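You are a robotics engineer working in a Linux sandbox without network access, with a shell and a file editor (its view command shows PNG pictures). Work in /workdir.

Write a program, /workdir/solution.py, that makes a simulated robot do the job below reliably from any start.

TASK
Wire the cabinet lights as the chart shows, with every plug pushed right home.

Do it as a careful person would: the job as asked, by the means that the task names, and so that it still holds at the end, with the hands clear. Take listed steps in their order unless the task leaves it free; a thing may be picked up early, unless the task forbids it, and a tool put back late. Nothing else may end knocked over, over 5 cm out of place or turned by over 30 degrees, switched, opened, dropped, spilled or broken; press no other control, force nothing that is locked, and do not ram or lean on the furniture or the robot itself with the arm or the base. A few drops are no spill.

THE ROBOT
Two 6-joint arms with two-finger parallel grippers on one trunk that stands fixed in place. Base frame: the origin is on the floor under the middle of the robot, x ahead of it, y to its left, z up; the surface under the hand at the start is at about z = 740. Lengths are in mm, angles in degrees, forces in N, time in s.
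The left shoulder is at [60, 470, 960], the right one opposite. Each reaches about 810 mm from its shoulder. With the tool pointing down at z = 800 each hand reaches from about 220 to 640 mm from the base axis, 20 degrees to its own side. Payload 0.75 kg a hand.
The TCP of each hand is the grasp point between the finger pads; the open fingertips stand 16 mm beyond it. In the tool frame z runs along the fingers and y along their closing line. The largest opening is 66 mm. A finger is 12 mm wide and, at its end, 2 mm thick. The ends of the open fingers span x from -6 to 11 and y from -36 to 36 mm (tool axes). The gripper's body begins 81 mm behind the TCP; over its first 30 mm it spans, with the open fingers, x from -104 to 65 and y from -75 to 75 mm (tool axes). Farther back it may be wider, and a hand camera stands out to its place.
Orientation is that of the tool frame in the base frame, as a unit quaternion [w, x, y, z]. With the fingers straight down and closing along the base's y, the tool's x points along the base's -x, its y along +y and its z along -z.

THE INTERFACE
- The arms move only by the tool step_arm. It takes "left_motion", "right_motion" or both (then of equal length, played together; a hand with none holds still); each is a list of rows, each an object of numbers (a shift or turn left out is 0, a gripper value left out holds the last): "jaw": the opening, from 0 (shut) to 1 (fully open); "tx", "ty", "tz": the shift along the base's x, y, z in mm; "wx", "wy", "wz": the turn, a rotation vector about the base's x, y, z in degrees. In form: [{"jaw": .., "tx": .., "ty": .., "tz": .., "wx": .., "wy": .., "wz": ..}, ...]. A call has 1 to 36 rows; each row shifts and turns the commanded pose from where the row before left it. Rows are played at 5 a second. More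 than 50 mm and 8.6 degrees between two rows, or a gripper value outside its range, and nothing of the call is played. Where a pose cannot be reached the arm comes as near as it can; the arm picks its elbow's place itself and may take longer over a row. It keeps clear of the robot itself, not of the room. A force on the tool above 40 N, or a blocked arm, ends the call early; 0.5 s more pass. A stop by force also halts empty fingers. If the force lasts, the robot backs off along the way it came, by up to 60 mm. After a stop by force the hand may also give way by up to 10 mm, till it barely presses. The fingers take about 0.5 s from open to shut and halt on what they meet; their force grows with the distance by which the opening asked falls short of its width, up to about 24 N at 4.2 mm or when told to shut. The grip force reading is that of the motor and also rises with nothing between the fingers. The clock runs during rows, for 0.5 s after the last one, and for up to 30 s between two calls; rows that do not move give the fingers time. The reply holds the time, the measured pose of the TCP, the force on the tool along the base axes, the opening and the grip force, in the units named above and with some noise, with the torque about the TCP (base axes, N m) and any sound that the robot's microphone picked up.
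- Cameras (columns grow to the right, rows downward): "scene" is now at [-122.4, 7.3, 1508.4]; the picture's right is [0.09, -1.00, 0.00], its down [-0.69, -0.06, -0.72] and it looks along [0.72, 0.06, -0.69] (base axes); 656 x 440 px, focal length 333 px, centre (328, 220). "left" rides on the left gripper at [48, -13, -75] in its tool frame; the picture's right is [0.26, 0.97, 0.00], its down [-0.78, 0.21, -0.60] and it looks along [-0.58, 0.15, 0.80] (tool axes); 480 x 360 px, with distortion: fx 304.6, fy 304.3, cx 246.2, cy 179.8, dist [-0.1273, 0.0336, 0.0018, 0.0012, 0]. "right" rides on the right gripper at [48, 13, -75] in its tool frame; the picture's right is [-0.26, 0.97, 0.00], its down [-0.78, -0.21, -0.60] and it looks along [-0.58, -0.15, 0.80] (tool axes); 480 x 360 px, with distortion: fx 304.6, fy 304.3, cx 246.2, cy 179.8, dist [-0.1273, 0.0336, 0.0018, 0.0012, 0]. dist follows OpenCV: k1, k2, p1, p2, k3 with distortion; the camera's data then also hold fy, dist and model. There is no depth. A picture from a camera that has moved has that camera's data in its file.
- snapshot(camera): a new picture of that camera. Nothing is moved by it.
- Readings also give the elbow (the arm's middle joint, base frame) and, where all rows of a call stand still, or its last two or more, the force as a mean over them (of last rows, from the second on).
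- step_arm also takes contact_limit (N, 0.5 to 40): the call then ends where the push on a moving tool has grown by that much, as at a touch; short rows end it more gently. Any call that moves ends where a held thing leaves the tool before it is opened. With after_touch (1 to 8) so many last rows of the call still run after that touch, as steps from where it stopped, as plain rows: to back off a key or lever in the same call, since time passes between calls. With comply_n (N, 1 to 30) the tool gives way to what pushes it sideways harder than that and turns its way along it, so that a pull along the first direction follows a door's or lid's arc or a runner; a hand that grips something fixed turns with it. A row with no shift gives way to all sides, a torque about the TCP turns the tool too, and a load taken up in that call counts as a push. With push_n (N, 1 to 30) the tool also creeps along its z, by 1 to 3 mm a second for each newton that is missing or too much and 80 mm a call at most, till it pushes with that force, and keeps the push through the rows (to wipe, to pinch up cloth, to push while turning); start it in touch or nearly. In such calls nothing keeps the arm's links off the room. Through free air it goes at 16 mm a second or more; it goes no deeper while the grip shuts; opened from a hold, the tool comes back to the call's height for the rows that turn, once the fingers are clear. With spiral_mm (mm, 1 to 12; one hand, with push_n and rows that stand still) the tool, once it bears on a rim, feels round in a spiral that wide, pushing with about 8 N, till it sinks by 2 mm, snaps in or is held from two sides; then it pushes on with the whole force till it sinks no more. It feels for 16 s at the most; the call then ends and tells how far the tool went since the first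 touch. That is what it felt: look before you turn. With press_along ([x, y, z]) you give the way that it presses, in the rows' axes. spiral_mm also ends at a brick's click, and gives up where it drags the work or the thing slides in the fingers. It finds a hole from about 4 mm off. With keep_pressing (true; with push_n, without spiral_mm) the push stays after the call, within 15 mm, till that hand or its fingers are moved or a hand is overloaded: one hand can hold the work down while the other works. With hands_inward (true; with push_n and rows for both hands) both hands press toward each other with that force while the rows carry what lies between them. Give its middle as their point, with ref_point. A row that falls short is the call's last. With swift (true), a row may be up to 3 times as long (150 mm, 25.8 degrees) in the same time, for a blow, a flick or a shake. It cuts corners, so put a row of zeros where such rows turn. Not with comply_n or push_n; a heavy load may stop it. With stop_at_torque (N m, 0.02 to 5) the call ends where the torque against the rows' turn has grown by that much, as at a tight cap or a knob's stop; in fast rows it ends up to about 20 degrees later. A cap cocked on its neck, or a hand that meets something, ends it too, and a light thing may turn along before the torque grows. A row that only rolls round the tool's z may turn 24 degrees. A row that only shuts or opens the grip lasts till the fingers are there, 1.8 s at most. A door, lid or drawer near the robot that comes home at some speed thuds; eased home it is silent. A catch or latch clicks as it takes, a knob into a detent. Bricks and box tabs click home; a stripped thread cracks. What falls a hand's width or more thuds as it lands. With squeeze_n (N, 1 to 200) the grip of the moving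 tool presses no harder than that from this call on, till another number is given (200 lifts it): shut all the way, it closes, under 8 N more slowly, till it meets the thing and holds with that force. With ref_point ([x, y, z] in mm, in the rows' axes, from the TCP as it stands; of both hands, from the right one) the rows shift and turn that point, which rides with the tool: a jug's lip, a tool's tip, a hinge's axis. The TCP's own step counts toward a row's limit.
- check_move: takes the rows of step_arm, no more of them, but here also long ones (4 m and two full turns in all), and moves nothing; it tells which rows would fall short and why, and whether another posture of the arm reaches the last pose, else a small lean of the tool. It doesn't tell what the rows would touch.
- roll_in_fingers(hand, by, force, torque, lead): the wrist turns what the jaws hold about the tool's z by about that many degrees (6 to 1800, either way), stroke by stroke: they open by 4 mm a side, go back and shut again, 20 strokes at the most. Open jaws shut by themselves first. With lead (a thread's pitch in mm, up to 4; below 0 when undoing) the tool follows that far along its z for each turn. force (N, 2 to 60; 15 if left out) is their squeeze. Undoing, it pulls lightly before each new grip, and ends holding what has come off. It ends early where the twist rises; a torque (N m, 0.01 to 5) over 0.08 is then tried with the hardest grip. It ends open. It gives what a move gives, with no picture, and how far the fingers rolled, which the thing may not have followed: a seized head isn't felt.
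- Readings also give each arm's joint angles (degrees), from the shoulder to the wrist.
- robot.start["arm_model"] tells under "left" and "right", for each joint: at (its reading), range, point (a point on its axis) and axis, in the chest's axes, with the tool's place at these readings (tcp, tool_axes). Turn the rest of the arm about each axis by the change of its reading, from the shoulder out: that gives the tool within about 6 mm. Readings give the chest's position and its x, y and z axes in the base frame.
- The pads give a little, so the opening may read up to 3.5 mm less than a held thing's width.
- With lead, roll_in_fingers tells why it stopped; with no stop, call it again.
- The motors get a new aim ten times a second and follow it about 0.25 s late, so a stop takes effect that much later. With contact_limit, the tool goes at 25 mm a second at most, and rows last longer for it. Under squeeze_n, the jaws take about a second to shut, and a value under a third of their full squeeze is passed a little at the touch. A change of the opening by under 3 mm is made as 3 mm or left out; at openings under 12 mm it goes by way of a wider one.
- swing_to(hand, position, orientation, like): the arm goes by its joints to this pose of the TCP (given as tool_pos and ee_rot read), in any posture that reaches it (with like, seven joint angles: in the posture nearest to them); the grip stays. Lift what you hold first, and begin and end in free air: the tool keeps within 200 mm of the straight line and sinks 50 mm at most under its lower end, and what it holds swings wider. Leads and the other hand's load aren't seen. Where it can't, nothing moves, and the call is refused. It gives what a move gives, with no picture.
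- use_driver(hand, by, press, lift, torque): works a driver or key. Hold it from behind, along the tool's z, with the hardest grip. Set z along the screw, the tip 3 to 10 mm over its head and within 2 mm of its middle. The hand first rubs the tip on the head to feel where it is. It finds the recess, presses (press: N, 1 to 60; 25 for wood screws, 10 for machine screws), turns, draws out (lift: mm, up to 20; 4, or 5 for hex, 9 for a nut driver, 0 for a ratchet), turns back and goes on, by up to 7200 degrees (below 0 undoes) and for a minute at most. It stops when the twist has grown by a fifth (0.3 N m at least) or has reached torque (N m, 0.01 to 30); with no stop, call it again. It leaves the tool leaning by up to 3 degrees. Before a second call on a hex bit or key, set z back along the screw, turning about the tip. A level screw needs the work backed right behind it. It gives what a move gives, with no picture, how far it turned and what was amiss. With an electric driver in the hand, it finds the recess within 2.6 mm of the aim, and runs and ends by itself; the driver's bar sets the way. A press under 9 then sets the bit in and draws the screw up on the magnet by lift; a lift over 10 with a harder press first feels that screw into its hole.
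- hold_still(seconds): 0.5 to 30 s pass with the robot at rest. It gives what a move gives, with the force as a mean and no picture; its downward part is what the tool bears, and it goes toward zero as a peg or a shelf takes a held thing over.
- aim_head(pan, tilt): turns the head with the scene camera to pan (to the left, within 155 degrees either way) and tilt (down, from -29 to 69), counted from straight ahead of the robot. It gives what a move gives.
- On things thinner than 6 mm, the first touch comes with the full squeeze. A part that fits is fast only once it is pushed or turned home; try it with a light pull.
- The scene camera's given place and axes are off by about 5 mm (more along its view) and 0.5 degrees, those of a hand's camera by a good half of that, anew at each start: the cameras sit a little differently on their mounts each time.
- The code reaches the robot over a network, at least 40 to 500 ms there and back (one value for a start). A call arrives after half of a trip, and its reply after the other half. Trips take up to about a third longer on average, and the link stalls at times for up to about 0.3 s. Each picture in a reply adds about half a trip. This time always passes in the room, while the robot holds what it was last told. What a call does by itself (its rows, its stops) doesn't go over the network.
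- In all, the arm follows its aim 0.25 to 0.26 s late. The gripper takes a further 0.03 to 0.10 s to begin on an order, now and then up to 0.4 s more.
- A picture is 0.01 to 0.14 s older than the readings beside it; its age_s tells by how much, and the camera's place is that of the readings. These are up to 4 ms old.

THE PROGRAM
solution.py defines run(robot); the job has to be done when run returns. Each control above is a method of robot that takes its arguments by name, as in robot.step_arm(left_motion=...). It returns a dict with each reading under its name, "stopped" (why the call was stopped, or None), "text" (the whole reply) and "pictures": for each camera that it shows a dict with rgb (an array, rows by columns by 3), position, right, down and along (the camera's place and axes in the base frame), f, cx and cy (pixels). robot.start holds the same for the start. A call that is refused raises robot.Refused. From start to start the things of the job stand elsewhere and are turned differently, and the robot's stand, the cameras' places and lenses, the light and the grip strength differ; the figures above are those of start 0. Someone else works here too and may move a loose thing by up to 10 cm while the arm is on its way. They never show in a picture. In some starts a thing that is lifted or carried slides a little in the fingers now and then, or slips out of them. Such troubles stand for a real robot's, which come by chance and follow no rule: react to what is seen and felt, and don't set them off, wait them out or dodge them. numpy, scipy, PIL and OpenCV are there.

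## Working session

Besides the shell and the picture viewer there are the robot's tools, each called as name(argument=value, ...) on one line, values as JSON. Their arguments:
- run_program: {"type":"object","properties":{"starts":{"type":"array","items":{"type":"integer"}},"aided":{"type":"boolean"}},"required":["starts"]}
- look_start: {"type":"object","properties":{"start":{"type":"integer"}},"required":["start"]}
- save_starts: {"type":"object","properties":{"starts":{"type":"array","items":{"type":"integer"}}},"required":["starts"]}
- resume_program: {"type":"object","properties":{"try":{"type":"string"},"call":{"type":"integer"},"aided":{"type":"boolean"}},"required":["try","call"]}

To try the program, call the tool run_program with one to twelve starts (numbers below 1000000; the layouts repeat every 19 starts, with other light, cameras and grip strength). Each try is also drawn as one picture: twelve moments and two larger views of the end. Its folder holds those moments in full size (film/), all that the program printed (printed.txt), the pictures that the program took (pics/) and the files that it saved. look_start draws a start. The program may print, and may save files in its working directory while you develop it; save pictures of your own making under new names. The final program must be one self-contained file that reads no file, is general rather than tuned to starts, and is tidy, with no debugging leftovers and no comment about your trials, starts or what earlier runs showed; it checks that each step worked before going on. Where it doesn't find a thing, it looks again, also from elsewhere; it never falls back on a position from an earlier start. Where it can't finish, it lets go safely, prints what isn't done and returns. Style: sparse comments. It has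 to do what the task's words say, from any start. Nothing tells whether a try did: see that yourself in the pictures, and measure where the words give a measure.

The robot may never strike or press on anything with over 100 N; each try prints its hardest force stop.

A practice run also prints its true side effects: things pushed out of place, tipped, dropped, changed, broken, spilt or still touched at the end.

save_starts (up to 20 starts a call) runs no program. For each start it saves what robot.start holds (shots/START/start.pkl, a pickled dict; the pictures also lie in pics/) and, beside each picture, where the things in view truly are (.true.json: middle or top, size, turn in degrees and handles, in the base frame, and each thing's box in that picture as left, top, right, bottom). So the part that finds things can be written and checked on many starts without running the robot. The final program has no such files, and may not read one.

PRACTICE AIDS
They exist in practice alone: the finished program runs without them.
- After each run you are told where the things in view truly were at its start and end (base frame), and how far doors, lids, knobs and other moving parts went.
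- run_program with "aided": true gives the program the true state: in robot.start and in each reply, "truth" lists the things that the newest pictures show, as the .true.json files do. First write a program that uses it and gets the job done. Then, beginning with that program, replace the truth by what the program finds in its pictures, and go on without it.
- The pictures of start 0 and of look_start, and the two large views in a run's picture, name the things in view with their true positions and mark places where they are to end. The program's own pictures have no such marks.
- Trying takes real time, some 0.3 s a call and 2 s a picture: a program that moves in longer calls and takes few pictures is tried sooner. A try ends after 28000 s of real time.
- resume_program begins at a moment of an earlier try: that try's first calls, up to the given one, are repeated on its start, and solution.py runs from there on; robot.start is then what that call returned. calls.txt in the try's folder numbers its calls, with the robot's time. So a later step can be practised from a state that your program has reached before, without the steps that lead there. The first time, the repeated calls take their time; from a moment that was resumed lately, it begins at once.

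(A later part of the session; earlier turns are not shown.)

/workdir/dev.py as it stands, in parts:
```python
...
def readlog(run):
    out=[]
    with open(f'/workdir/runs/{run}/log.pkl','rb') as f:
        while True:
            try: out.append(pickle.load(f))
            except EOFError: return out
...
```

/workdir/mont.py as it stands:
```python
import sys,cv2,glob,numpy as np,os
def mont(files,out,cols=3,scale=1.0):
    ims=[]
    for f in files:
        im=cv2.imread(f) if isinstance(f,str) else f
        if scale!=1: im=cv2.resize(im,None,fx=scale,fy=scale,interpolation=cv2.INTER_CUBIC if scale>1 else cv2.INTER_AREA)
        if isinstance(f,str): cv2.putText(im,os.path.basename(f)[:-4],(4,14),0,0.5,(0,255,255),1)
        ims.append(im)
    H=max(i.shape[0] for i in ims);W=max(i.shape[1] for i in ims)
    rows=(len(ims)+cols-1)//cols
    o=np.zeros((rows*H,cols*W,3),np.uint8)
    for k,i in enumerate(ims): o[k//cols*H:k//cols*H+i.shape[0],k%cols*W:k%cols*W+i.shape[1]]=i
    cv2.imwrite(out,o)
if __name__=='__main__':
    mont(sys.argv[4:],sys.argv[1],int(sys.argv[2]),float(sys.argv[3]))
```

```bash
cd /workdir && python ev.py 019_start95 019_start96 019_start97 019_start98 019_start99 019_start101 019_start104 019_start106 019_start108 019_start109 019_start112 019_start113
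```

```text
== 019_start95
 11:1(213,240 h-0)>wIN lp4 HOME
 74:2(140,304 h42)>dOUT lp4 HOME
 135:1(211,94 h-0)>sIN lp5 HOME
 203:2(133,128 h57)>wOUT lp2 HOME
 263:1(211,-50 h-0)>sA lp27 Lp24 Lp24 HOME
 340:2(171,26 h34)>lA lp5 HOME
 391:1(209,-196 h0)>lB rp5 HOME
 450:2(161,-103 h34 d5)>sB rp12 HOME
 500:1(211,-260 h0)>sC rp5 553:nothome HOME
 592:2(138,-262 h-24)>lC rp11 HOME 657:INSP
== 019_start96
 11:1(210,240 h-1)>wIN lp5 HOME
 80:2(138,300 h40)>dOUT lp2 HOME
 139:1(213,94 h-0)>sIN lp6 F HOME
 209:2(102,99 h6)>wOUT lp5 HOME
 270:1(208,-51 h-1)>sA rp13 Lp13 Lp11 !298:carry_over:plug is held at a ba down
 306:1(196,-42 h-17 d5)>lA lp33 Lp4 !338:enter:left hand was stoppe !340:settle:left hand was stoppe !340:let_go:left hand was stoppe
 348:1(129,39 h-53)>sA lp5 !362:carry_over:left hand was stoppe down ; 372:1(140,31 h-30)>sA lp4 HOME
 457:2(-52,88 h-3)>lA lp3 521:nothome HOME
 562:1(200,-116 h11)>sB rp4 619:nothome HOME
 656:2(95,-142 h5)>lB rp4 HOME
 714:1(210,-260 h1)>sC rp5 HOME
 773:2(90,-251 h-10)>lC rp-3 827:nothome HOME 886:INSP
== 019_start97
 11:1(210,239 h-0)>wIN lp5 HOME
 91:2(143,306 h47)>dOUT lp9 HOME
 153:1(212,95 h-0)>sIN lp4 HOME
 253:2(89,96 h11 d15)>wOUT !258:grasp:plug is not where it ; 276:2(-52,175 h-172)>wOUT !280:grasp:plug is not where it ; 290:2(15,111 h176)>wOUT !293:grasp:plug is not where it ; 334:2(47,-262 h0)>wOUT !336:grasp:plug is not where it !380:find:oose black plug is t !422:find:oose black plug is t ; 455:2(192,16 h178)>wOUT !456:grasp:left hand was stoppe ; 458:2(96,98 h13 d12)>wOUT lp8 down ; 479:2(135,104 h14)>wOUT lp6 HOME
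 541:1(210,28 h4)>lA lp4 HOME
 603:2(184,-61 h-37)>sA lp7 HOME
 667:1(194,-114 h0)>sB rp4 722:nothome HOME
 756:2(95,-143 h3)>lB rp4 HOME
 809:1(193,-242 h17)>sC rp5 HOME
 862:2(81,-244 h-14 d13)>lC rp2 940:nothome HOME 994:INSP
== 019_start98
 11:1(211,240 h-1)>wIN lp4 HOME
 74:2(138,300 h42)>dOUT lp4 HOME
 135:1(212,95 h-0)>sIN lp4 F HOME
 203:2(128,139 h71)>wOUT lp2 HOME
 269:1(210,30 h1)>lA lp26 Lp25 Lp17 !297:carry_over:plug is held at a ba down
 307:1(172,-52 h-149)>sA rp4 HOME
 381:2(100,-88 h-88)>lA rp8 HOME
 439:1(211,-115 h1)>sB rp4 HOME
 489:2(98,-143 h4)>lB rp4 HOME
 542:1(211,-260 h-1)>sC rp5 HOME
 628:2(84,-251 h-10)>lC rp4 HOME 710:INSP
== 019_start99
 11:1(212,240 h-0)>wIN lp4 HOME
 72:2(142,297 h37)>dOUT lp4 HOME
 136:1(211,95 h-0)>sIN lp4 HOME
 194:2(130,117 h49)>wOUT lp4 HOME
 255:1(210,-51 h0)>sA lp16 HOME
 308:2(172,25 h39)>lA lp4 HOME
 392:1(219,-194 h5 d27)>lB rp15 HOME
 450:2(10,-308 h91 d-41)>sB !455:grasp:plug is not where it ; 467:2(150,-101 h8 d5)>sB lp12 HOME
 538:1(210,-261 h1)>sC rp5 HOME
 628:2(151,-277 h-28)>lC rp4 HOME 708:INSP
== 019_start101
 11:1(210,239 h0)>wIN lp4 HOME
 70:2(-19,184 h6 d9)>dOUT !74:grasp:plug is not where it ; 78:2(139,298 h39)>dOUT lp5 HOME
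 136:1(211,95 h-1)>sIN lp25 Lp22 Lp22 210:nothome HOME
 250:2(119,107 h12)>wOUT lp5 HOME
 308:1(210,-51 h1)>sA rp27 Lp-6 !325:carry_over:plug is held at a ba down
 333:1(129,-83 h-46 d9)>lA rp12 HOME
 399:2(152,37 h6)>sA rp40 Lp0 !417:carry_over:plug is held at a ba down ; 423:2(130,-72 h-18 d14)>sA rp9 down ; 444:2(131,-74 h-20 d10)>sA rp7 HOME
 530:1(210,-116 h3)>sB rp13 HOME
 584:2(168,-209 h-33)>lB rp5 HOME
 649:1(211,-260 h1)>sC rp5 HOME
 716:2(110,-254 h-12)>lC rp4 HOME 807:INSP
== 019_start104
 11:1(211,239 h-0)>wIN lp5 HOME
 69:2(142,305 h41)>dOUT lp4 HOME
 133:1(212,95 h-1)>sIN lp19 Lp12 HOME
 193:2(113,106 h11)>wOUT lp5 HOME
 260:1(209,29 h0)>lA lp39 Lp18 Lp6 HOME
 329:2(138,-56 h-28)>sA rp10r11 HOME
 381:1(210,-196 h1)>lB rp9 HOME
 450:2(165,-100 h19 d12)>sB rp25 Lp20 Lp18 HOME
 540:1(211,-260 h1)>sC rp5 HOME
 594:2(98,-252 h-10)>lC rp4 643:nothome HOME 704:INSP
== 019_start106
 11:1(211,240 h-0)>wIN lp4 HOME
 74:2(140,302 h41)>dOUT lp4 HOME
 135:1(211,95 h-0)>sIN lp7 HOME
 194:2(121,113 h13)>wOUT lp4 HOME
 257:1(210,29 h1)>lA lp21 Lp21 Lp14 HOME
 322:2(158,-62 h-15 d7)>sA rp22 Lp16 HOME
 394:1(211,-116 h1)>sB rp8 HOME
 449:2(174,-196 h-38)>lB rp4 510:nothome HOME
 548:1(210,-260 h0)>sC rp6 HOME
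 604:2(117,-255 h-14)>lC rp4 HOME 672:INSP
== 019_start108
 11:1(211,239 h-0)>wIN lp5 HOME
 77:2(140,305 h42)>dOUT lp15 HOME
 139:1(213,95 h-1)>sIN lp10 HOME
 194:2(126,114 h14)>wOUT lp6 HOME
 273:1(211,30 h1)>lA lp23 HOME
 344:2(174,-26 h-31)>sA lp19 Lp17 Lp16 HOME
 417:1(210,-195 h-1)>lB rp15 HOME
 498:2(169,-117 h41)>sB rp18 Lp15 HOME
 578:1(211,-260 h0)>sC rp8 HOME
 631:2(147,-282 h-28)>lC rp5 HOME 708:INSP
== 019_start109
 11:1(209,239 h-0)>wIN lp5 110:nothome
 123:1(210,174 h1)>dOUT lp4 HOME
 189:2(153,136 h-44 d6)>wIN lp6 F !206:settle:left hand was stoppe !206:carry_over:left hand was stoppe down ; 216:2(130,155 h-52)>wIN lp3 F !233:hold_panel:right hand was stopp down ; 239:2(124,151 h-49)>wIN lp2 F F 322:nothome
 333:1(-92,127 h-124)>sIN !337:grasp:plug is not where it
 351:1(135,301 h45 d12)>wOUT lp4 HOME
 425:2(-55,197 h-166)>sIN lp4 HOME
 487:1(209,29 h1)>lA lp7 HOME
 548:2(10,139 h-91 d-55)>sA !559:grasp:fingers do not hold  ; 565:2(10,250 h76 d30)>sA !567:grasp:plug is not where it ; 581:2(42,237 h-91)>sA !586:grasp:plug is not where it ; 596:2(42,320 h83 d20)>sA !598:grasp:plug is not where it ; 640:2(172,-72 h-19 d8)>sA lp20 Lp21 Lp20 HOME
 711:1(209,-195 h-1)>lB rp34 Lp-11 !727:carry_over:plug is held at a ba down
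 733:1(90,-257 h-75 d25)>sB !749:grasp:fingers do not hold 
 760:1(92,-255 h-71 d20)>lB rp-1 810:nothome HOME
 853:2(127,-149 h52)>sB lp4r-11 HOME
 916:1(209,-261 h1)>sC rp10 HOME
 979:2(134,-270 h-18)>lC rp4 HOME 1050:INSP
 1072:2(-59,70 h90)>wIN !1074:grasp:plug is not where it ; 1094:2(-14,-43 h-0)>wIN !1101:grasp:plug is not where it ; 1115:2(-59,53 h-83)>wIN !1117:grasp:plug is not where it ; 1147:2(-8,235 h-91 d-4)>wIN !1149:grasp:plug is not where it !1191:find:oose black plug is t ; 1199:2(-60,74 h88 d-16)>wIN !1201:grasp:plug is not where it ; 1211:2(-59,56 h-83)>wIN !1213:grasp:plug is not where it ; 1235:2(-14,-43 h-1 d8)>wIN !1240:grasp:plug is not where it ; 1252:2(-81,163 h-159)>wIN !1254:grasp:plug is not where it ; 1264:2(-48,126 h167 d14)>wIN !1267:grasp:plug is not where it !1310:find:oose black plug is t ; 1330:2(-18,-39 h-4 d11)>wIN lp4 F !1346:set_down:left hand was stoppe down 1374:INSP
== 019_start112
 11:1(211,239 h-0)>wIN lp6 HOME
 77:2(139,300 h40)>dOUT lp4 HOME
 143:1(211,95 h-0)>sIN lp6 F HOME
 224:2(130,117 h47)>wOUT lp5 HOME
 291:1(211,29 h1)>lA lp7 HOME
 361:2(157,-56 h-29)>sA lp5 HOME
 418:1(209,-116 h1)>sB lp39 Lp4 F HOME
 524:2(154,-208 h-18 d11)>lB rp35r17 Lp18 Lp9 HOME
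 623:1(209,-340 h-0)>lC rp23 Lp4 HOME
 691:2(149,-266 h35)>sC rp20 down ; 712:2(146,-265 h36)>sC rp17 down ; 726:2(130,-292 h38)>sC rp9 down ; 742:2(132,-319 h33)>sC rp6 down ; 760:2(131,-331 h31)>sC rp4 down ; 775:2(138,-331 h28)>sC rp4 down ; 790:2(137,-330 h28)>sC rp5 down ; 809:2(139,-333 h25)>sC rp6 down ; 828:2(143,-336 h24)>sC rp5 down ; 843:2(125,-304 h36)>sC rp6 down ; 859:2(132,-302 h34)>sC rp9 down HOME 934:INSP
== 019_start113
 11:1(210,240 h-1)>wIN lp5 64:nothome 104:nothome OVER HOME
 184:2(132,296 h43)>dOUT lp5 HOME
 249:1(212,94 h-0)>sIN lp5 HOME
 310:2(101,103 h12)>wOUT lp5 HOME
 379:1(211,29 h1)>lA lp4 HOME
 452:2(166,-70 h-17)>sA lp9 HOME
 541:1(210,-196 h-0)>lB rp38r10 Lp14 HOME
 600:2(210,-261 h-1)>sB rp25 down ; 619:2(106,-138 h58)>sB lp7r-10 HOME
 762:1(212,-340 h1)>lC rp11 HOME
 863:2(136,-278 h1 d16)>sC rp21 down ; 898:2(44,-26 h74 d29)>sC !900:grasp:plug is not where it ; 910:2(48,-124 h-84 d27)>sC !912:grasp:plug is not where it ; 937:2(61,-325 h-89 d16)>sC !939:grasp:plug is not where it ; 947:2(85,-182 h89 d13)>sC !952:grasp:plug is out of reach !999:find:oose white plug is t ; 1019:2(86,-181 h88 d13)>sC F !1030:settle:left hand was stoppe !1030:grasp:left hand was stoppe ; 1048:2(12,-310 h144)>sC !1053:grasp:plug is not where it ; 1069:2(56,-323 h-91 d12)>sC !1074:grasp:plug is not where it ; 1104:2(43,-29 h81 d28)>sC !1106:grasp:plug is not where it ; 1116:2(48,-124 h-84 d27)>sC !1118:grasp:plug is not where it 1140:INSP
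```

```bash
cd /workdir && cat tr.sh; ./tr.sh 019_start109 20 125 3 170
```

```text
#!/bin/bash
# tr.sh run from to [level]
awk -v a=$2 -v b=$3 '{n=substr($1,2)+0} n>=a && n<=b' /workdir/runs/$1/trace.txt | grep -v "^\[[0-9 ]*\] \{${4:-7}\}" | cut -c1-${5:-210}
[24 43] grasp left r-0 11.8 p5 share 0.61 [ 4.   0.1 13.7] [212.5 244.2   4.2] h0 d0 | err [-1.5  5.2 -2.8] true d0
[28 50] carry_over done
[32 59] hold_panel done
[88 100] enter done
[110 124] NOT HOME switch IN
[117 136] depth switch IN None
[119 138] depth switch IN None
[119 138] secure done
[121 140] plugs 0.0 [209.5 173.5   6.5] h1 d-0 0.89 79 [1]; [210.1  94.4   6.5] h0 d0 0.80 79 [0];
[123 146] plugs 0.0 [206.9  96.6   6.5] h0 d-0 0.86 79 []; [135.3 301.1   6.5] h42 d-0 0.64 67 [];
[123 146] FIND ('black', ['driver OUT', 'switch IN'], None) [209.5 173.5   6.5] h1 d-0 driver OUT
```

View /workdir/runs/019_start109/film.png

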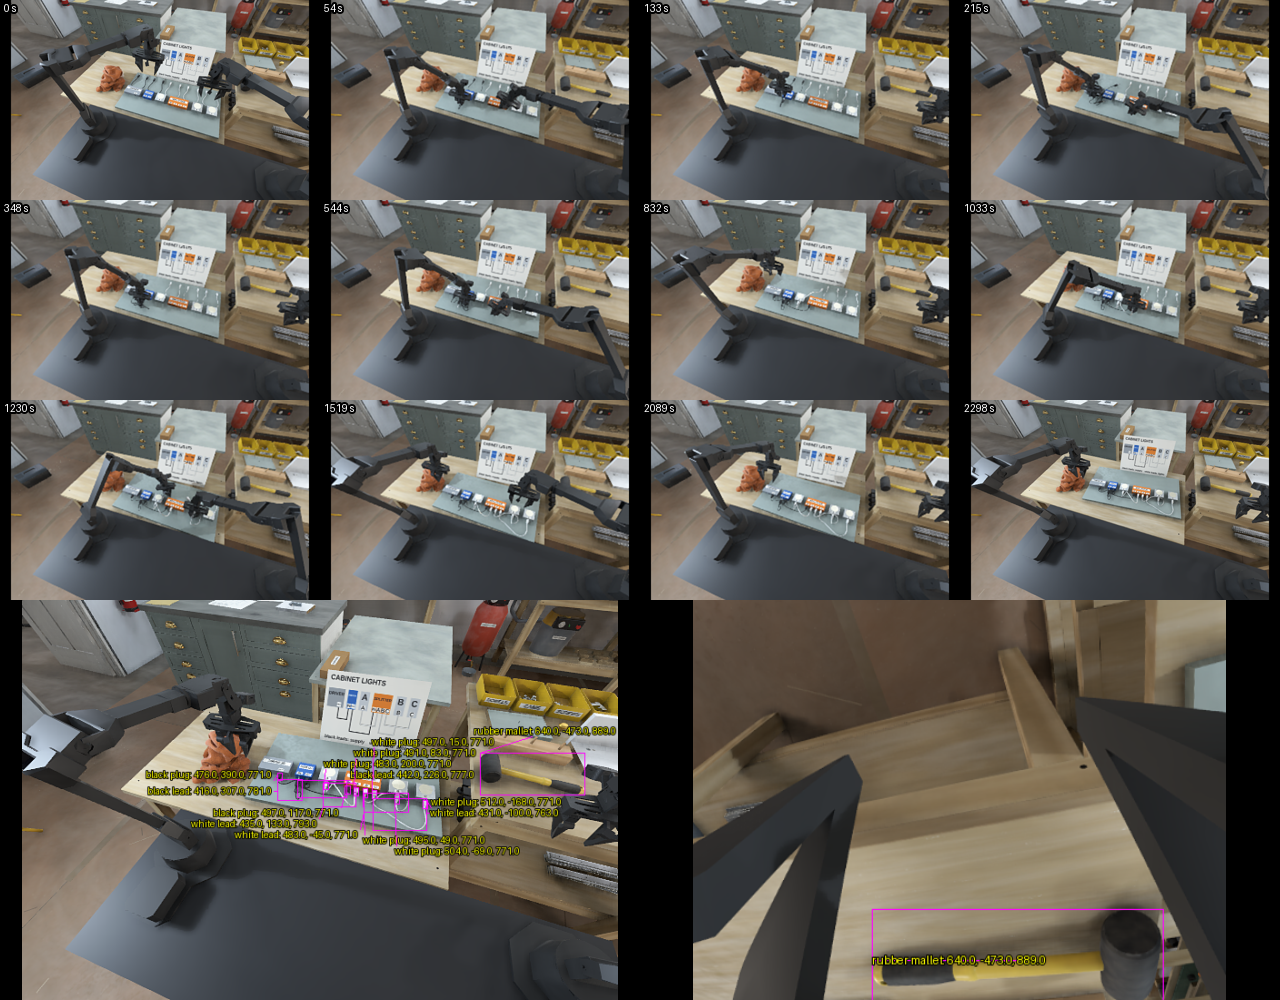

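```bash
cd /workdir && ./tr.sh 019_start109 11 120 9 190 | grep -v "fix left" | head -150
```

```text
[11 24] plugs 0.0 [210.7 319.3   6.5] h0 d0 0.91 79 [1]; [211.4 239.7   6. ] h-2 d7 0.88 79 [0];
[11 24] FIND ('black', ['driver OUT', 'switch IN'], None) [209.4 238.6   6.5] h-0 d0 switch IN
[13 32]       fit [ 3.6  5.7 -2.8 -0.   0.   0.2] 0.64
[13 32]       fit [ 3.5  5.7 -2.6  2.3 -0.   0.2] 0.65
[13 32]   measure [211.9 244.    6.2] h0 d0 | err [-2.1  5.   0.2] true d0
[17 36]       settle [-1.9  0.2 -4.2  0.   0.5  0.1]
[18 36]       fit [ 1.1  0.4 -2.3  0.  -0.  -0.2] 0.74
[18 36]       fit [ 0.9  0.4 -1.8  2.2  0.4 -0.1] 0.75
[18 36]   measure [211.8 244.1   6.1] h-0 d0 | err [-2.2  5.   0.1] true d0
[21 40]       settle [0.2 0.6 0.1 0.  0.1 0.3]
[22 41]    press left 3 [602.0, 379.9, 780.5] [-3.12, 0.27, 0.71]
[24 43]       fit [ 0.8  0.  -1.9 -0.   0.1 -0. ] 0.61
[24 43] grasp left r-0 11.8 p5 share 0.61 [ 4.   0.1 13.7] [212.5 244.2   4.2] h0 d0 | err [-1.5  5.2 -2.8] true d0
[26 48]       fit [-0.2 -0.1  0.3  0.  -0.1  0.1] 0.72
[26 48]       fit [-0.4 -0.2  0.8 -0.  -1.2  0. ] 0.78
[26 48]     look True 0.72 held [ 4.1 -0.  13.4] tip [-15.4 176.   40.3] h-0 d1 | err [-0.4  0.2 -1.2] true d1
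[27 50]       settle [ 0.2 -1.3  1.9 -0.1 -0.3 -0.3]
[28 50]       fit [ 0.1 -0.1  0.  -0.  -0.   0. ] 0.66
[28 50]       fit [ 0.1 -0.1  0.1 -0.   0.   0. ] 0.64
[28 50]     look True 0.66 held [ 4.1 -0.1 13.3] tip [-12.3 170.2  14.4] h-0 d-0 | err [-1.3  0.3 -0.7] true d0
[28 50] carry_over done
[30 54]       fix right  True [-1.  -0.1 -1.4  0.3 -0.3  0. ]
[32 59]    press right 20 [326.1, 88.8, 776.6] [2.46, -2.0, 15.09]
[32 59] hold_panel done
[33 60]    drag [-5.4  1.9  3.3]
[34 60]       fit [-0.   0.   0.1  0.  -0.1  0. ] 0.43
[34 60]       fit [-0.1 -0.   0.1  0.  -1.4 -0.1] 0.52
[34 60]     look True 0.43 held [ 4.1 -0.1 13.2] tip [ -8.3 172.2  14.2] h0 d0 | err [-1.3  0.1 -0.8] true d0
[36 61]       fit [-0.1  0.  -0.  -0.  -0.   0. ] 0.40
[36 61]       fit [ 0.1  0.1 -0.3 -0.  -0.3 -0. ] 0.41
[36 61]     look True 0.40 held [ 4.1 -0.1 13.2] tip [ -4.5 171.6  12.7] h-0 d0 | err [-0.5 -0.2 -0.3] true d0
[38 62]       fit [ 0. -0. -0. -0. -0.  0.] 0.53
[38 62]       fit [-0.1  0.3 -0.2 -0.  -6.9 -0.2] 0.60
[38 62]     look True 0.53 held [ 4.1 -0.1 13.2] tip [ -2.1 171.2  11.6] h0 d-0 | err [-1.1  0.2 -0.5] true d0
[40 64]       fit [-0.  0. -0. -0. -0.  0.] 0.42
[40 64]       fit [ 0.2  0.1 -0.4  0.  -0.4  0. ] 0.44
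[40 64]     look True 0.42 held [ 4.1 -0.  13.2] tip [ -2.2 172.   11.3] h0 d-0 | err [-1.2 -0.  -0.7] true d0
[42 65]       fit [-0.1  0.   0.   0.  -0.   0. ] 0.41
[42 65]       fit [-0.2  0.   0.2  0.  -0.  -0. ] 0.41
[42 65]     look True 0.41 held [ 4.2 -0.  13.2] tip [ -0.8 173.2  11.6] h0 d0 | err [-0.8 -0.  -0.4] true d0
[44 66]       fit [ 0. -0.  0. -0. -0. -0.] 0.37
[44 66]       fit [-0.   0.1 -0.2 -0.  -6.9 -0.5] 0.45
[44 66]     look True 0.37 held [ 4.2 -0.  13.2] tip [ -2.2 171.6  11.7] h-0 d0 | err [-1.2 -0.3 -0.3] true d0
[46 67]       fit [-0.2  0.2 -0.2  0.   0.  -0.1] 0.17
[46 67]       fit [-0.3  0.1  0.1  0.   3.6 -0. ] 0.36
[46 67]     look True 0.17 held [ 4.2 -0.  13.2] tip [ -1.  173.1  11.9] h-0 d0 | err [-1.   0.2 -0.1] true d4
[48 68]       fit [-0.2  0.1 -0.2 -0.   0.  -0. ] 0.41
[48 68]       fit [ 0.   0.2 -0.6 -0.  -0.4 -0.1] 0.52
[48 68]     look True 0.41 held [ 4.4  0.1 13.4] tip [  1.1 171.3  11.9] h-0 d0 | err [-0.9  0.3 -0. ] true d4
[50 69]       fit [ 0.   0.  -0.1 -0.   0.  -0. ] 0.41
[50 69]       fit [ 0.1  0.3 -0.6 -0.  -4.4  0. ] 0.56
[50 69]     look True 0.41 held [ 4.3  0.1 13.5] tip [  1.1 171.2  11.7] h-0 d0 | err [-0.9  0.3 -0.1] true d5
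[52 71]       fit [ 0. -0. -0. -0.  0. -0.] 0.44
[52 71]       fit [ 0.1 -0.  -0.2 -0.   1.  -0.1] 0.53
[52 71]     look True 0.44 held [ 4.3  0.1 13.5] tip [  1.1 171.2  11.5] h0 d0 | err [-0.9  0.1 -0.2] true d4
[53 73]    press left 7 [347.4, 310.8, 785.5] [-12.63, 0.95, 4.74]
[54 73]       fit [ 0. -0. -0. -0.  0. -0.] 0.40
[54 73]       fit [ 0.1  0.2 -0.3  0.  -3.2  0.1] 0.58
[54 73]     look True 0.58 held [ 4.3  0.3 13.8] tip [  1.1 171.5  13.9] h0 d-3 | err [-0.9  0.4 -0.6] true d4
[54 73]   TOUCH scale 0.993 [  0.7 171.4  14.5]
[56 75]       settle [ 0.6 -0.3  1.5  0.  -0.5 -0.5]
[57 76]       settle [ 0.5  0.7  1.  -0.1 -0.1  0.3]
[58 76]       fit [ 0.  -0.1  0.1  0.  -0.  -0. ] 0.22
[58 76]       fit [-0.  -0.1  0.   0.  -1.5 -0.1] 0.33
[58 76]     look True 0.22 held [ 4.6  0.3 13.2] tip [ -6.3 173.2  12.9] h0 d-0 | err [-1.3  0.   0.9] true d7
[60 77]       fit [ 0.1 -0.3 -0.2 -0.   0.  -0. ] 0.15
[60 77]       fit [ 0.5 -0.3 -0.8 -0.   2.6 -0. ] 0.40
[60 77]     look True 0.40 held [ 4.1 -0.1 14. ] tip [ -2.8 172.5  10.9] h0 d3 | err [-0.7 -0.6 -0.7] true d7
[62 78]       fit [-0.1  0.2 -0.1  0.   0.1 -0. ] 0.30
[62 78]       fit [-0.9  0.5  1.1 -0.1 -7.3  0.2] 0.53
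[62 78]     look True 0.53 held [ 4.9  0.5 12.9] tip [ -4.3 170.7  18.4] h-0 d-7 | err [-2.1 -0.1  1.4] true d5
[64 79]       fit [ 0.1 -0.   0.2  0.  -0.   0. ] 0.16
[64 79]       fit [-2.8 -0.5  5.1 -0.1  6.7  0.1] 0.25
[64 79]     look True 0.16 held [ 4.9  0.5 12.9] tip [ -2.2 174.3  14.7] h1 d-0 | err [-1.2 -0.   1.5] true d11
[66 81]       fit [ 0.  -0.  -0.2  0.   0.1 -0. ] 0.18
[66 81]       fit [ 0.2 -0.  -0.3  0.   1.5  0. ] 0.30
[66 81]     look True 0.18 held [ 4.9  0.5 12.9] tip [ -2.9 171.3  12.6] h-0 d0 | err [-1.9  0.5  1.6] true d12
[68 82]       fit [ 0.1 -0.1  0.  -0.  -0.  -0. ] 0.15
[68 82]       fit [ 0.8 -0.7 -0.7  0.  11.3 -0.3] 0.42
[68 82]     look True 0.42 held [ 4.1 -0.2 13.5] tip [ -0.8 171.2   3.7] h-0 d12 | err [-1.1 -0.7 -0.6] true d12
[70 83]       fit [-0.   0.1  0.1 -0.  -0.   0.1] 0.31
[70 83]       fit [-0.8  0.3  0.7 -0.  -5.2 -0. ] 0.51
[70 83]     look True 0.51 held [ 4.7  0.1 12.7] tip [ -2.5 171.2  16.4] h-0 d-5 | err [-1.4  0.4  0.3] true d0
[72 84]       fit [ 0.  -0.  -0.1  0.   0.  -0. ] 0.25
[72 84]       fit [-5.4 -0.3  7.2  0.  -1.2 -0.1] 0.32
[72 84]     look True 0.25 held [ 4.7  0.1 12.7] tip [ -2.3 172.7  13.2] h0 d-0 | err [-1.3 -0.3  0. ] true d5
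[74 86]       fit [ 0.  -0.2  0.2 -0.  -0.1 -0.1] 0.25
[74 86]       fit [ 0.1  0.  -0.3  0.  -2.3 -0.2] 0.52
[74 86]     look True 0.52 held [ 4.7  0.1 13. ] tip [ -0.7 171.5  15.2] h-0 d-2 | err [-1.7 -0.4  1. ] true d5
[76 87]       fit [ 0. -0. -0. -0.  0. -0.] 0.17
[76 87]       fit [-4.1 -0.3  5.5 -0.   5.5  0.1] 0.31
[76 87]     look True 0.17 held [ 4.7  0.1 13. ] tip [ -2.2 172.6  13.9] h0 d0 | err [-1.2 -0.4  1. ] true d8
[78 88]       fit [-0.   0.1  0.  -0.  -0.  -0. ] 0.20
[78 88]       fit [-0.1  0.1  0.2  0.  -4.2 -0.4] 0.41
[78 88]     look True 0.41 held [ 4.8  0.2 12.8] tip [ -0.6 172.3  15.2] h-0 d-4 | err [-1.5 -0.5  1.9] true d8
[80 89]       fit [-0.1  0.  -0.1 -0.   0.   0. ] 0.19
[80 89]       fit [-0.  -0.4 -0.3  0.  -6.1 -0.3] 0.26
[80 89]     look True 0.19 held [ 4.8  0.2 12.8] tip [ -2.5 172.   13.7] h0 d-0 | err [-1.5 -0.1  1.4] true d11
[82 90]       fit [ 0.1 -0.3 -0.  -0.  -0.  -0.1] 0.13
[82 90]       fit [ 0.8 -0.4 -1.4  0.   8.2 -0. ] 0.43
[82 90]     look True 0.43 held [ 3.9 -0.2 14.2] tip [ -0.4 171.8   5.7] h-0 d8 | err [-1.1 -0.2 -0.6] true d12
[84 92]       fit [-0.1  0.2  0.1  0.  -0.   0.1] 0.30
[84 92]       fit [-0.9  0.6  1.  -0.1 -6.5  0.4] 0.43
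[84 92]     look True 0.30 held [ 3.9 -0.2 14.2] tip [  1.1 169.6  10. ] h-1 d0 | err [-0.9 -0.1 -0.7] true d4
[85 94]    press left 7 [347.8, 310.4, 786.4] [-12.03, 2.02, 0.18]
[86 94]       fit [-0.1  0.   0.1  0.  -0.   0. ] 0.40
[86 94]       fit [-0.4  0.   0.6  0.  -0.   0.1] 0.39
[86 94]     look True 0.40 held [ 4.  -0.2 14.1] tip [  1.8 170.   11.7] h-0 d1 | err [-0.2 -0.7 -0.7] true d5
[86 94]   TOUCH scale 0.977 [  1.1 169.8  13. ]
[87 100]    press left 10 [355.9, 310.8, 788.4] [-15.17, 4.19, 3.65] the left tool went since the first touch: [8.1, 0.4, 2.0] stopped in row 10 (left hand): it sank and bears again, or is h
[88 100]       fit [-0.1 -0.1 -0.  -0.   0.  -0. ] 0.31
[88 100]       fit [-0.6 -0.   0.4  0.  -7.9 -0.2] 0.46
[88 100]     look True 0.31 held [ 4.7 -0.5 12.7] tip [  8.9 170.6  15.1] h0 d1 | err [-0.1 -1.5  0.7] true d5
[88 100] enter done
[89 101]      shove [-3.9  4.5  4.3] [-30.3 171.1  28.9] p3.7
[90 102]      shove [-0.   2.7  1.3] [-30.2 171.1  28.8] p3.9
[91 103]      shove [ 6.1 -1.5  1.8] [-30.1 171.1  28.8] p3.9
[92 104]      shove [ 3.8  2.1 -4. ] [-29.9 171.1  28.6] p3.9
[93 106]      shove [ 8.3 -0.6 -0.8] [-29.8 171.1  28.6] p3.9
[94 107]      shove [13.7 -2.3  0.2] [-29.8 171.1  28.6] p3.9
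[95 108]      shove [12.6  1.8 -5.4] [-29.6 171.2  28.4] p4.0
[96 109]      shove [17.7 -0.2 -2.9] [-29.5 171.3  28.3] p4.1
[97 110]      shove [18.7  0.5 -4.8] [-29.3 171.4  28.3] p4.1
[98 112]      shove [21.1  1.3 -4.8] [-29.1 171.5  28.2] p4.1
[99 113]      shove [24.4 -1.2 -3.7] [-28.8 171.3  28.2] p4.1
[100 114]      shove [27.  -1.7 -3.4] [-28.5 171.4  28.1] p4.2
[101 115]      shove [26.7 -1.9 -4.7] [-28.4 171.4  28. ] p4.2
[102 116]      shove [30.3  1.2 -1.5] [-28.1 171.7  27.9] p4.2
[103 117]      shove [26.5 -0.9  2.8] [-27.8 171.7  27.9] p4.3
[104 118]      shove [25.5 -0.6 -1.3] [-27.7 171.6  27.9] p4.3
[105 120]      shove [26.9  1.2 -0.5] [-27.4 172.   28. ] p4.3
[106 121]      shove [ 5.2 -1.2 14.2] [-27.6 171.8  28.2] p4.2
[107 122]      shove [-5.6  2.6 10.4] [-27.7 171.7  28.2] p4.2
[108 123]      shove [-7.9  3.1  6.8] [-27.7 171.8  28.2] p4.2
[109 124]      shove [-6.2  1.8  9.5] [-27.7 171.8  28.2] p4.2
[110 124]       fit [-0.2  0.  -0.  -0.   0.  -0. ] 0.29
[110 124]       fit [-0.9 -0.1  1.  -0.   1.9 -0.1] 0.32
[110 124]     look True 0.29 held [ 4.7 -0.5 12.7] tip [ 11.1 171.1  14.3] h0 d1 | err [-0.9 -1.  -0.4] true d4
[110 124] NOT HOME switch IN
[116 136]       settle [-0.5 -1.2  1.4 -0.5 -0.  -1.3]
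[117 136] depth switch IN None
[118 138]       settle [-1.   2.7  0.5  0.3  0.1  0.6]
[119 138] depth switch IN None
[119 138] secure done
```

```bash
cd /workdir && cat pv.py; cat vw.py; python pv.py 019_start109:28,36,46,58,66,88,110,117,119
```

```text
import sys
from dev import readlog
import numpy as np, cv2
ims=[]
for spec in sys.argv[1:]:
    run,calls=spec.split(':');L=readlog(run)
    for n in map(int,calls.split(',')):
        while L[n][0]!='snapshot': n-=1
        o=L[n][2];p=list(o['pictures'].values())[0]
        im=cv2.resize(p['rgb'],(480,360));cv2.putText(im,f'{run[9:]}:{n}',(5,20),0,0.7,(255,0,0),2);ims.append(im)
while len(ims)%3: ims.append(ims[0]*0)
cv2.imwrite('v/a.png',np.vstack([np.hstack(ims[i:i+3]) for i in range(0,len(ims),3)])[...,::-1])
import pickle,numpy as np,cv2
from core import *
from dev import readlog
from mont import mont
np.set_printoptions(precision=2,suppress=True,linewidth=200)
def views(run):
    L=readlog(run);out=[]
    with open(f'/workdir/runs/{run}/views.pkl','rb') as f:
        while True:
            try: n,tag,kind,what,cam,bits=pickle.load(f)
            except EOFError: return out
            m=n
            while m>0 and L[m][0]!='snapshot': m-=1
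            out.append((n,tag,kind,what,Lazy(L[m][2],cam,bits)))
class Lazy:
    def __init__(s,o,cam,bits): s.o,s.cam,s.bits=o,cam,bits
    def __call__(s):
        v=View(list(s.o['pictures'].values())[0]);v.camera=s.cam.copy()
        v.clear=np.unpackbits(s.bits)[:v.clear.size].reshape(v.clear.shape).astype(np.float32);return v
def overlay(v,kind,P,box=None,s=3,label=''):
    T=inverse(v.camera)@P
    U=v.pixels(carry(T,plug_outline(kind,T).point))
    if box is None:
        c=(U.min(0)+U.max(0))/2;box=(int(np.clip(c[0]-60,0,360)),int(np.clip(c[1]-85,0,190)),120,170)
    x0,y0,w,h=box
    im=cv2.resize(v.rgb[y0:y0+h,x0:x0+w,::-1].astype(np.uint8),None,fx=s,fy=s,interpolation=cv2.INTER_CUBIC)
    for u in U: cv2.circle(im,tuple((((u-[x0,y0])*s+.5*(s-1))*16).astype(int)),14,(0,0,255),-1,cv2.LINE_AA,4)
    cv2.putText(im,label,(4,14),0,0.5,(0,255,255),1)
    return im
if __name__=='__main__':
    import sys
    ims=[]
    for spec in sys.argv[1:]:
        run,calls=spec.split(':');V=views(run)
        for c in map(int,calls.split(',')):
            W=[w for w in V if w[0]==c and w[1] in ('measure','fit','look','__init__')]
            n,tag,kind,(g,P,sh),v=max(W,key=lambda w:w[3][2])
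            ims.append(overlay(v(),kind,P,label=f'{run[9:]}:{c} {tag} {sh:.2f}'))
    mont(ims,'v/a.png',4)
```

View /workdir/v/a.png

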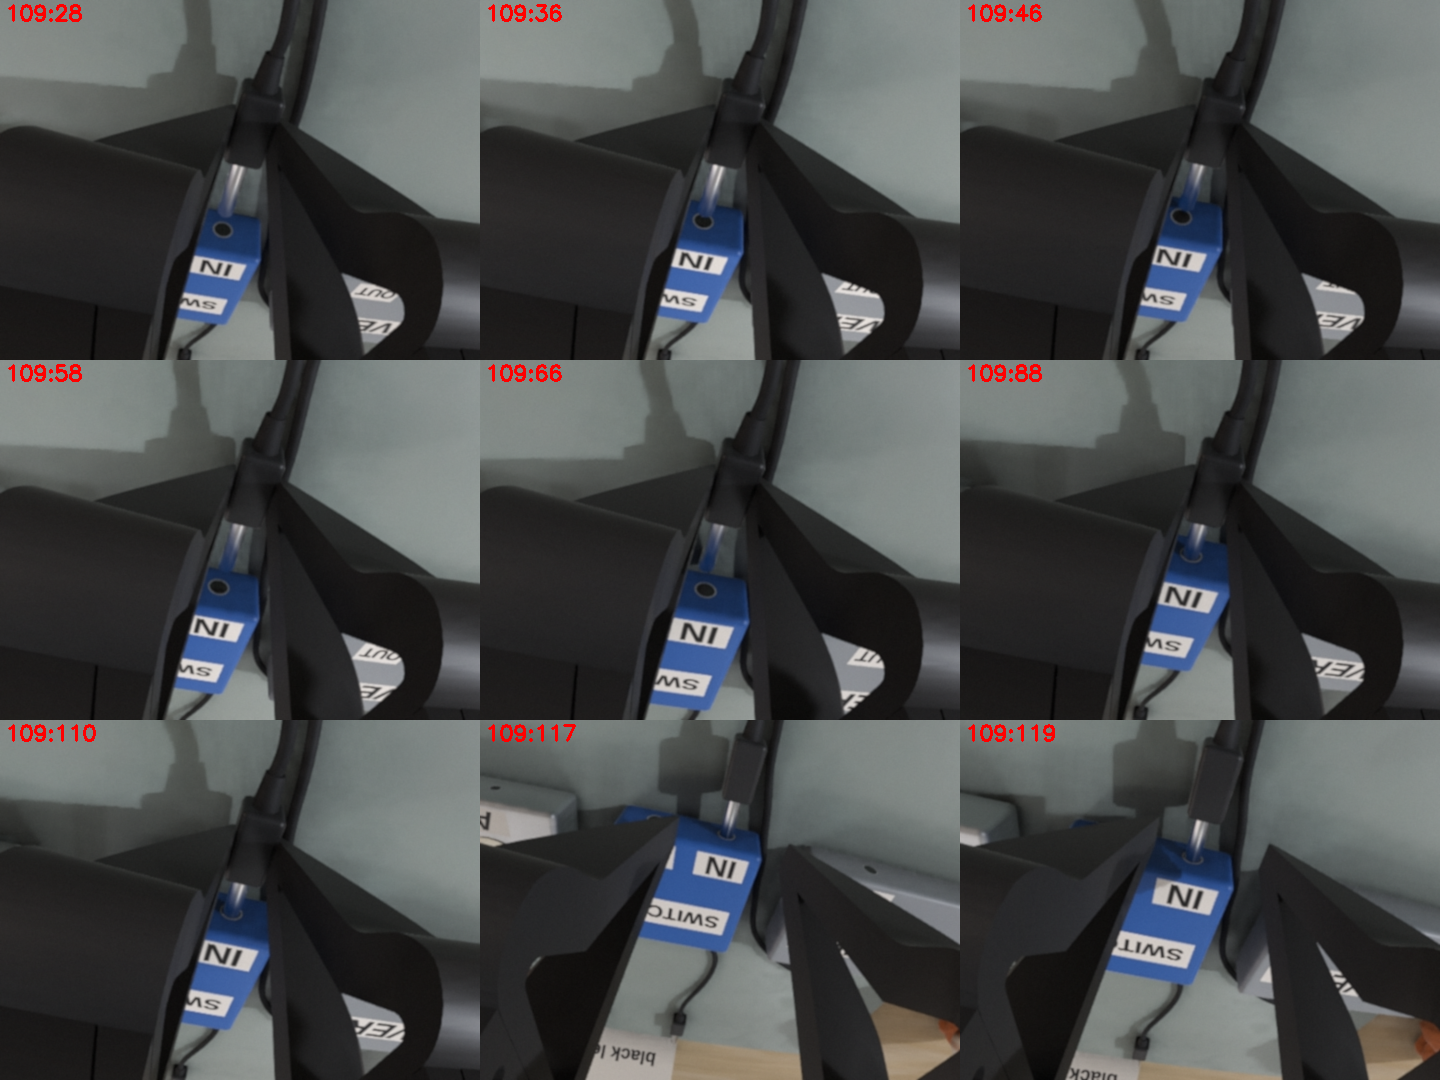

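```bash
cd /workdir && for r in 96 98 112; do echo == $r; grep -n -B9 -A2 "passed its limit" runs/019_start$r/trace.txt | grep -v "   fit\|  fix" | cut -c1-200; done; echo; ./tr.sh 019_start96 322 341 7 220
```

```text
== 96
209-[151 231]     look True 0.86 held [ 4.9 -0.1  9.4] tip [-11.5 -15.6  30.7] h0 d1 | err [-0.5  0.4 -0.6] true d1
210-[153 233]       settle [ 0.6 -0.9 -1.8 -0.1  0.1  0.1]
213-[154 233]     look True 0.87 held [ 4.9 -0.   9.3] tip [-11.3 -24.7  10.3] h0 d0 | err [-0.3  0.2 -0.6] true d0
214-[154 233] carry_over done
216:[158 240]    press right 20 [382.9, -265.6, 772.5] [-1.23, -5.15, 16.16] stopped in row 6 (right hand): the force on the tool passed its limit at 45 N (the readings are from after the stop); the c
217-[158 240] hold_panel done
218-[159 241]    drag [-1.8  3.9  0.4]
== 98
198-[151 255]     look True 0.81 held [-0.  -0.1  8.8] tip [-15.8 -20.1  26.5] h-0 d2 | err [ 0.2  0.  -0.4] true d2
199-[153 258]       settle [-0.1  0.9 -1.1 -0.3  0.   0.2]
203-[154 258]     look True 0.84 held [-0.  -0.1  8.7] tip [-12.4 -23.   10.9] h0 d0 | err [-0.4 -0.2 -0.1] true d0
204-[154 258] carry_over done
206:[158 265]    press right 20 [254.7, -247.1, 776.8] [-4.09, -6.92, 13.3] stopped in row 6 (right hand): the force on the tool passed its limit at 46 N (the readings are from after the stop); the co
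207-[158 265] hold_panel done
208-[159 267]    drag [-4.4 11.9  0.2]
== 112
269-[195 322]      shove [10.   1.7 -2.2] [-15.2 -24.6  22.2] p5.4
270-[196 323]      shove [14.7 -1.5 -1.9] [-15.3 -24.4  22.2] p5.4
271-[197 325]      shove [13.3  0.6  5. ] [-11.2 -24.   22.4] p6.1
272-[198 326]      shove [12.5  2.3  5.9] [ -8.9 -23.8  22.5] p6.2
273-[199 328]      shove [13.9  0.8  4.4] [ -8.  -23.8  22.3] p6.3
274-[200 329]      shove [12.3  5.  -1.4] [ -7.4 -23.8  22.2] p6.4
275-[201 331]      shove [20.2 -2.2 -0.8] [ -7.3 -23.8  22.2] p6.4
276-[202 332]      shove [21.9  0.1 -5.9] [ -7.2 -23.8  22.1] p6.4
277-[203 334]      shove [26.7 -1.4 -3.9] [ -7.1 -23.8  22.1] p6.4
278:[204 335]    !! left stopped in row 2 (left hand): the force on the tool passed its limit at 40 N (the readings are from after the stop); the commanded pose is now the measured one
279-[204 335]      shove [-5.3  5.7 -6.2] [ -7.5 -24.2  22.4] p6.3
280-[205 337]      shove [-1.1  4.9  0.5] [ -7.6 -24.1  22.4] p6.5
--
670-[492 830]      shove [12.6 -3.4 -2.1] [-26.8 -93.   21.3] p19.3
671-[493 831]      shove [11.   1.4  5.5] [-23.8 -94.4  21.5] p19.7
672-[494 833]      shove [12.7  2.8  2.9] [-23.6 -94.4  21.5] p19.7
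673-[495 834]      shove [15.4  0.3  2.1] [-23.5 -94.4  21.4] p19.7
674-[496 836]      shove [13.7  4.2  4.7] [-21.4 -94.4  21.4] p20.0
675-[497 837]      shove [16.1  2.6  0.9] [-21.3 -94.5  21.3] p20.0
676-[498 839]      shove [19.7 -2.9  0.5] [-21.2 -94.5  21.2] p20.0
677-[499 840]      shove [19.2  4.3  0. ] [-20.9 -94.5  21.2] p20.1
678-[500 842]      shove [20.7  0.5  3.2] [-20.4 -94.6  21.4] p20.0
679:[501 843]    !! left stopped in row 3 (left hand): the force on the tool passed its limit at 40 N (the readings are from after the stop); the commanded pose is now the measured one
680-[501 843]      shove [22.9 -1.7  2.9] [-20.6 -95.   21.6] p20.0
681-[502 845]      shove [-10.7  13.4  12.7] [-20.6 -94.9  21.6] p20.0

[322 469]    press left 12 [247.3, 69.9, 787.8] [-4.2, -0.54, 14.71]
[323 470]    press left 1 [246.2, 74.8, 787.9] [-3.93, -0.53, 9.54]
[326 471]     look True 0.05 held [-2.9  0.1  9.6] tip [-10.2  62.   26.5] h0 d0 | err [ 1.8 -0.2  7.6] true d25
[326 471] LEVEL 4 p4 share 0.05 [-2.9  0.1  9.6] [-37.2  61.8  26.6] h0 d0 | err [ 1.8 -0.2  7.6] true d25
[331 476]     look True 0.65 held [-1.6 -0.3 13.5] tip [-14.8  57.7   2.1] h-0 d17 | err [ 0.3 -0.3  0.5] true d14
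[331 476] carry_over done
[335 485]    press right 20 [388.9, -150.1, 769.9] [1.87, -2.99, 18.27]
[335 485] hold_panel done
[336 486]    drag [-8.1  6.9 14.9]
[337 486]     look True 0.45 held [-2.5 -0.2  9.3] tip [-17.3  63.    1.8] h1 d16 | err [-0.4 -0.3  1.7] true d2
[338 488]    !! left left hand out of reach, approached as far as the arm can: row 3 (row 3: the arm would meet the robot's body; short by 3.0 mm and 5.0 degrees)
[338 488] enter TROUBLE the left hand was stopped on its way
[338 488] connect TROUBLE the left hand was stopped on its way
[340 492]    !! left left hand out of reach, approached as far as the arm can: row 1 (row 1: the arm would meet the robot's body; short by 6.0 mm and 0.0 degrees)
[340 492] settle TROUBLE the left hand was stopped on its way
[340 492] let_go TROUBLE the left hand was stopped on its way
```

```bash
cd /workdir && cat > pm.py <<'E'
# panel motion over a run, and snaps
import sys,numpy as np
from dev import readlog
for run in sys.argv[1:]:
    L=readlog(run);last=None;out=[]
    for n,(name,k,o) in enumerate(L):
        for t in o.get('truth') or []:
            if t['name']=='light panel':
                c=np.array(t['centre'][:2])
                if last is None or np.linalg.norm(c-last)>2.5: out.append(f"{n}:({c[0]:.0f},{c[1]:.0f})");last=c
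    print(run,*out)
E
python pm.py 019_start{95,96,97,98,99,101,104,106,108,109,112,113}; ./tr.sh 019_start112 158 212 7 200 | grep -v "settle"
```

```text
019_start95 3:(403,60)
019_start96 0:(353,10)
019_start97 0:(353,60)
019_start98 0:(353,-40)
019_start99 0:(403,110)
019_start101 0:(443,-27)
019_start104 0:(453,10)
019_start106 0:(403,10)
019_start108 0:(453,60)
019_start109 0:(448,131) 543:(450,133) 751:(431,144) 1344:(431,148) 1346:(548,169) 1347:(562,137)
019_start112 0:(453,160) 214:(467,163) 493:(470,163) 499:(473,163) 510:(484,166)
019_start113 0:(453,160) 113:(451,162)
[159 272]     look True 0.74 held [ 8.1 -0.   8.9] tip [-13.4 -23.   37.8] h-0 d0 | err [-0.4  0.3 -0.1] true d0
[162 276]     look True 0.53 held [8.1 0.  8.9] tip [-11.9 -22.6  11.8] h0 d0 | err [ 0.1  0.2 -0.1] true d0
[162 276] carry_over done
[166 286]    press right 20 [330.5, -52.2, 771.1] [2.38, -3.08, 17.28]
[166 286] hold_panel done
[167 288]    drag [-6.5  6.9  2.6]
[168 288]     look True 0.58 held [8.1 0.  8.8] tip [ -7.6 -23.   11.9] h0 d0 | err [ 0.4 -0.2 -1. ] true d0
[170 290]     look True 0.61 held [8.1 0.  8.8] tip [ -4.7 -24.   12.1] h-0 d0 | err [ 0.3  0.1 -0.9] true d0
[172 292]     look True 0.60 held [8.1 0.1 8.8] tip [ -2.9 -23.4  11.1] h-0 d0 | err [ 0.1 -0.2 -0.9] true d0
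[174 294]     look True 0.71 held [8.2 0.1 8.8] tip [ -3.2 -25.2  11.9] h-0 d0 | err [-0.2 -0.  -0.1] true d0
[176 296]     look True 0.74 held [8.2 0.1 8.8] tip [ -2.4 -24.3  12.1] h0 d-0 | err [-0.4 -0.5  0.1] true d0
[178 298]     look True 0.78 held [8.2 0.1 8.7] tip [  0.4 -24.7  12.7] h0 d-0 | err [-0.6  0.1 -0.3] true d0
[180 300]     look True 0.76 held [8.2 0.  8.7] tip [  1.7 -24.3  11.5] h-0 d0 | err [-0.3 -0.2 -0.5] true d0
[182 302]     look True 0.77 held [8.2 0.1 8.7] tip [  1.7 -24.4  11.6] h-0 d0 | err [-0.3 -0.3 -0.3] true d0
[184 304]     look True 0.76 held [8.3 0.1 8.7] tip [  1.8 -24.4  11.6] h-0 d0 | err [-0.2 -0.4 -0.2] true d0
[185 307]    press left 7 [354.8, 144.3, 781.8] [-13.8, 8.05, 4.62]
[186 307]     look True 0.75 held [8.2 0.  8.7] tip [  1.9 -24.5  11.7] h-0 d0 | err [-0.1 -0.4 -0.1] true d0
[186 307]   TOUCH scale 0.984 [  1.1 -24.7  13. ]
[187 310]    press left 10 [371.9, 144.6, 782.8] [-12.79, 8.82, 4.22] the left tool went since the first touch: [16.7, 0.1, 1.1] stopped in row 10 (left hand): it sank and bears again, or is held from
[188 310]     look True 0.73 held [ 8.9 -0.2  7.4] tip [ 17.7 -24.3  13.6] h0 d1 | err [-1.2 -0.5  1.1] true d1
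[188 310] enter done
[189 313]      shove [-2.2  8.3  0.4] [-17.  -24.1  22.5] p5.1
[190 314]      shove [-0.5  3.7  0.6] [-17.  -24.2  22.6] p5.1
[191 316]      shove [ 0.7  3.3 -0.6] [-16.9 -24.3  22.5] p5.1
[192 317]      shove [4.4 0.2 0.7] [-16.8 -24.4  22.5] p5.1
[193 319]      shove [10.6 -3.6  1.1] [-16.8 -24.4  22.5] p5.1
[194 320]      shove [ 8.5  3.9 -1.1] [-15.7 -24.4  22.3] p5.2
[195 322]      shove [10.   1.7 -2.2] [-15.2 -24.6  22.2] p5.4
[196 323]      shove [14.7 -1.5 -1.9] [-15.3 -24.4  22.2] p5.4
[197 325]      shove [13.3  0.6  5. ] [-11.2 -24.   22.4] p6.1
[198 326]      shove [12.5  2.3  5.9] [ -8.9 -23.8  22.5] p6.2
[199 328]      shove [13.9  0.8  4.4] [ -8.  -23.8  22.3] p6.3
[200 329]      shove [12.3  5.  -1.4] [ -7.4 -23.8  22.2] p6.4
[201 331]      shove [20.2 -2.2 -0.8] [ -7.3 -23.8  22.2] p6.4
[202 332]      shove [21.9  0.1 -5.9] [ -7.2 -23.8  22.1] p6.4
[203 334]      shove [26.7 -1.4 -3.9] [ -7.1 -23.8  22.1] p6.4
[204 335]    !! left stopped in row 2 (left hand): the force on the tool passed its limit at 40 N (the readings are from after the stop); the commanded pose is now the measured one
[204 335]      shove [-5.3  5.7 -6.2] [ -7.5 -24.2  22.4] p6.3
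[205 337]      shove [-1.1  4.9  0.5] [ -7.6 -24.1  22.4] p6.5
[206 338]      shove [ 3.6 -0.9  0.6] [ -7.6 -24.2  22.4] p6.5
[207 340]      shove [ 7.4 -0.5  0.3] [ -7.5 -24.1  22.4] p6.5
[208 341]      shove [ 8.2  1.9 -3.9] [ -7.3 -24.1  22.3] p6.5
[209 343]      shove [14.9 -2.4 -2.6] [ -7.3 -24.1  22.3] p6.4
[210 344]      shove [15.3  3.5 -3.2] [ -7.2 -24.   22.3] p6.4
[211 346]      shove [18.6 -0.3 -3.9] [ -7.  -24.1  22.3] p6.4
[212 347]      shove [21.1 -0.6 -2.5] [ -6.9 -24.   22.3] p6.6
```

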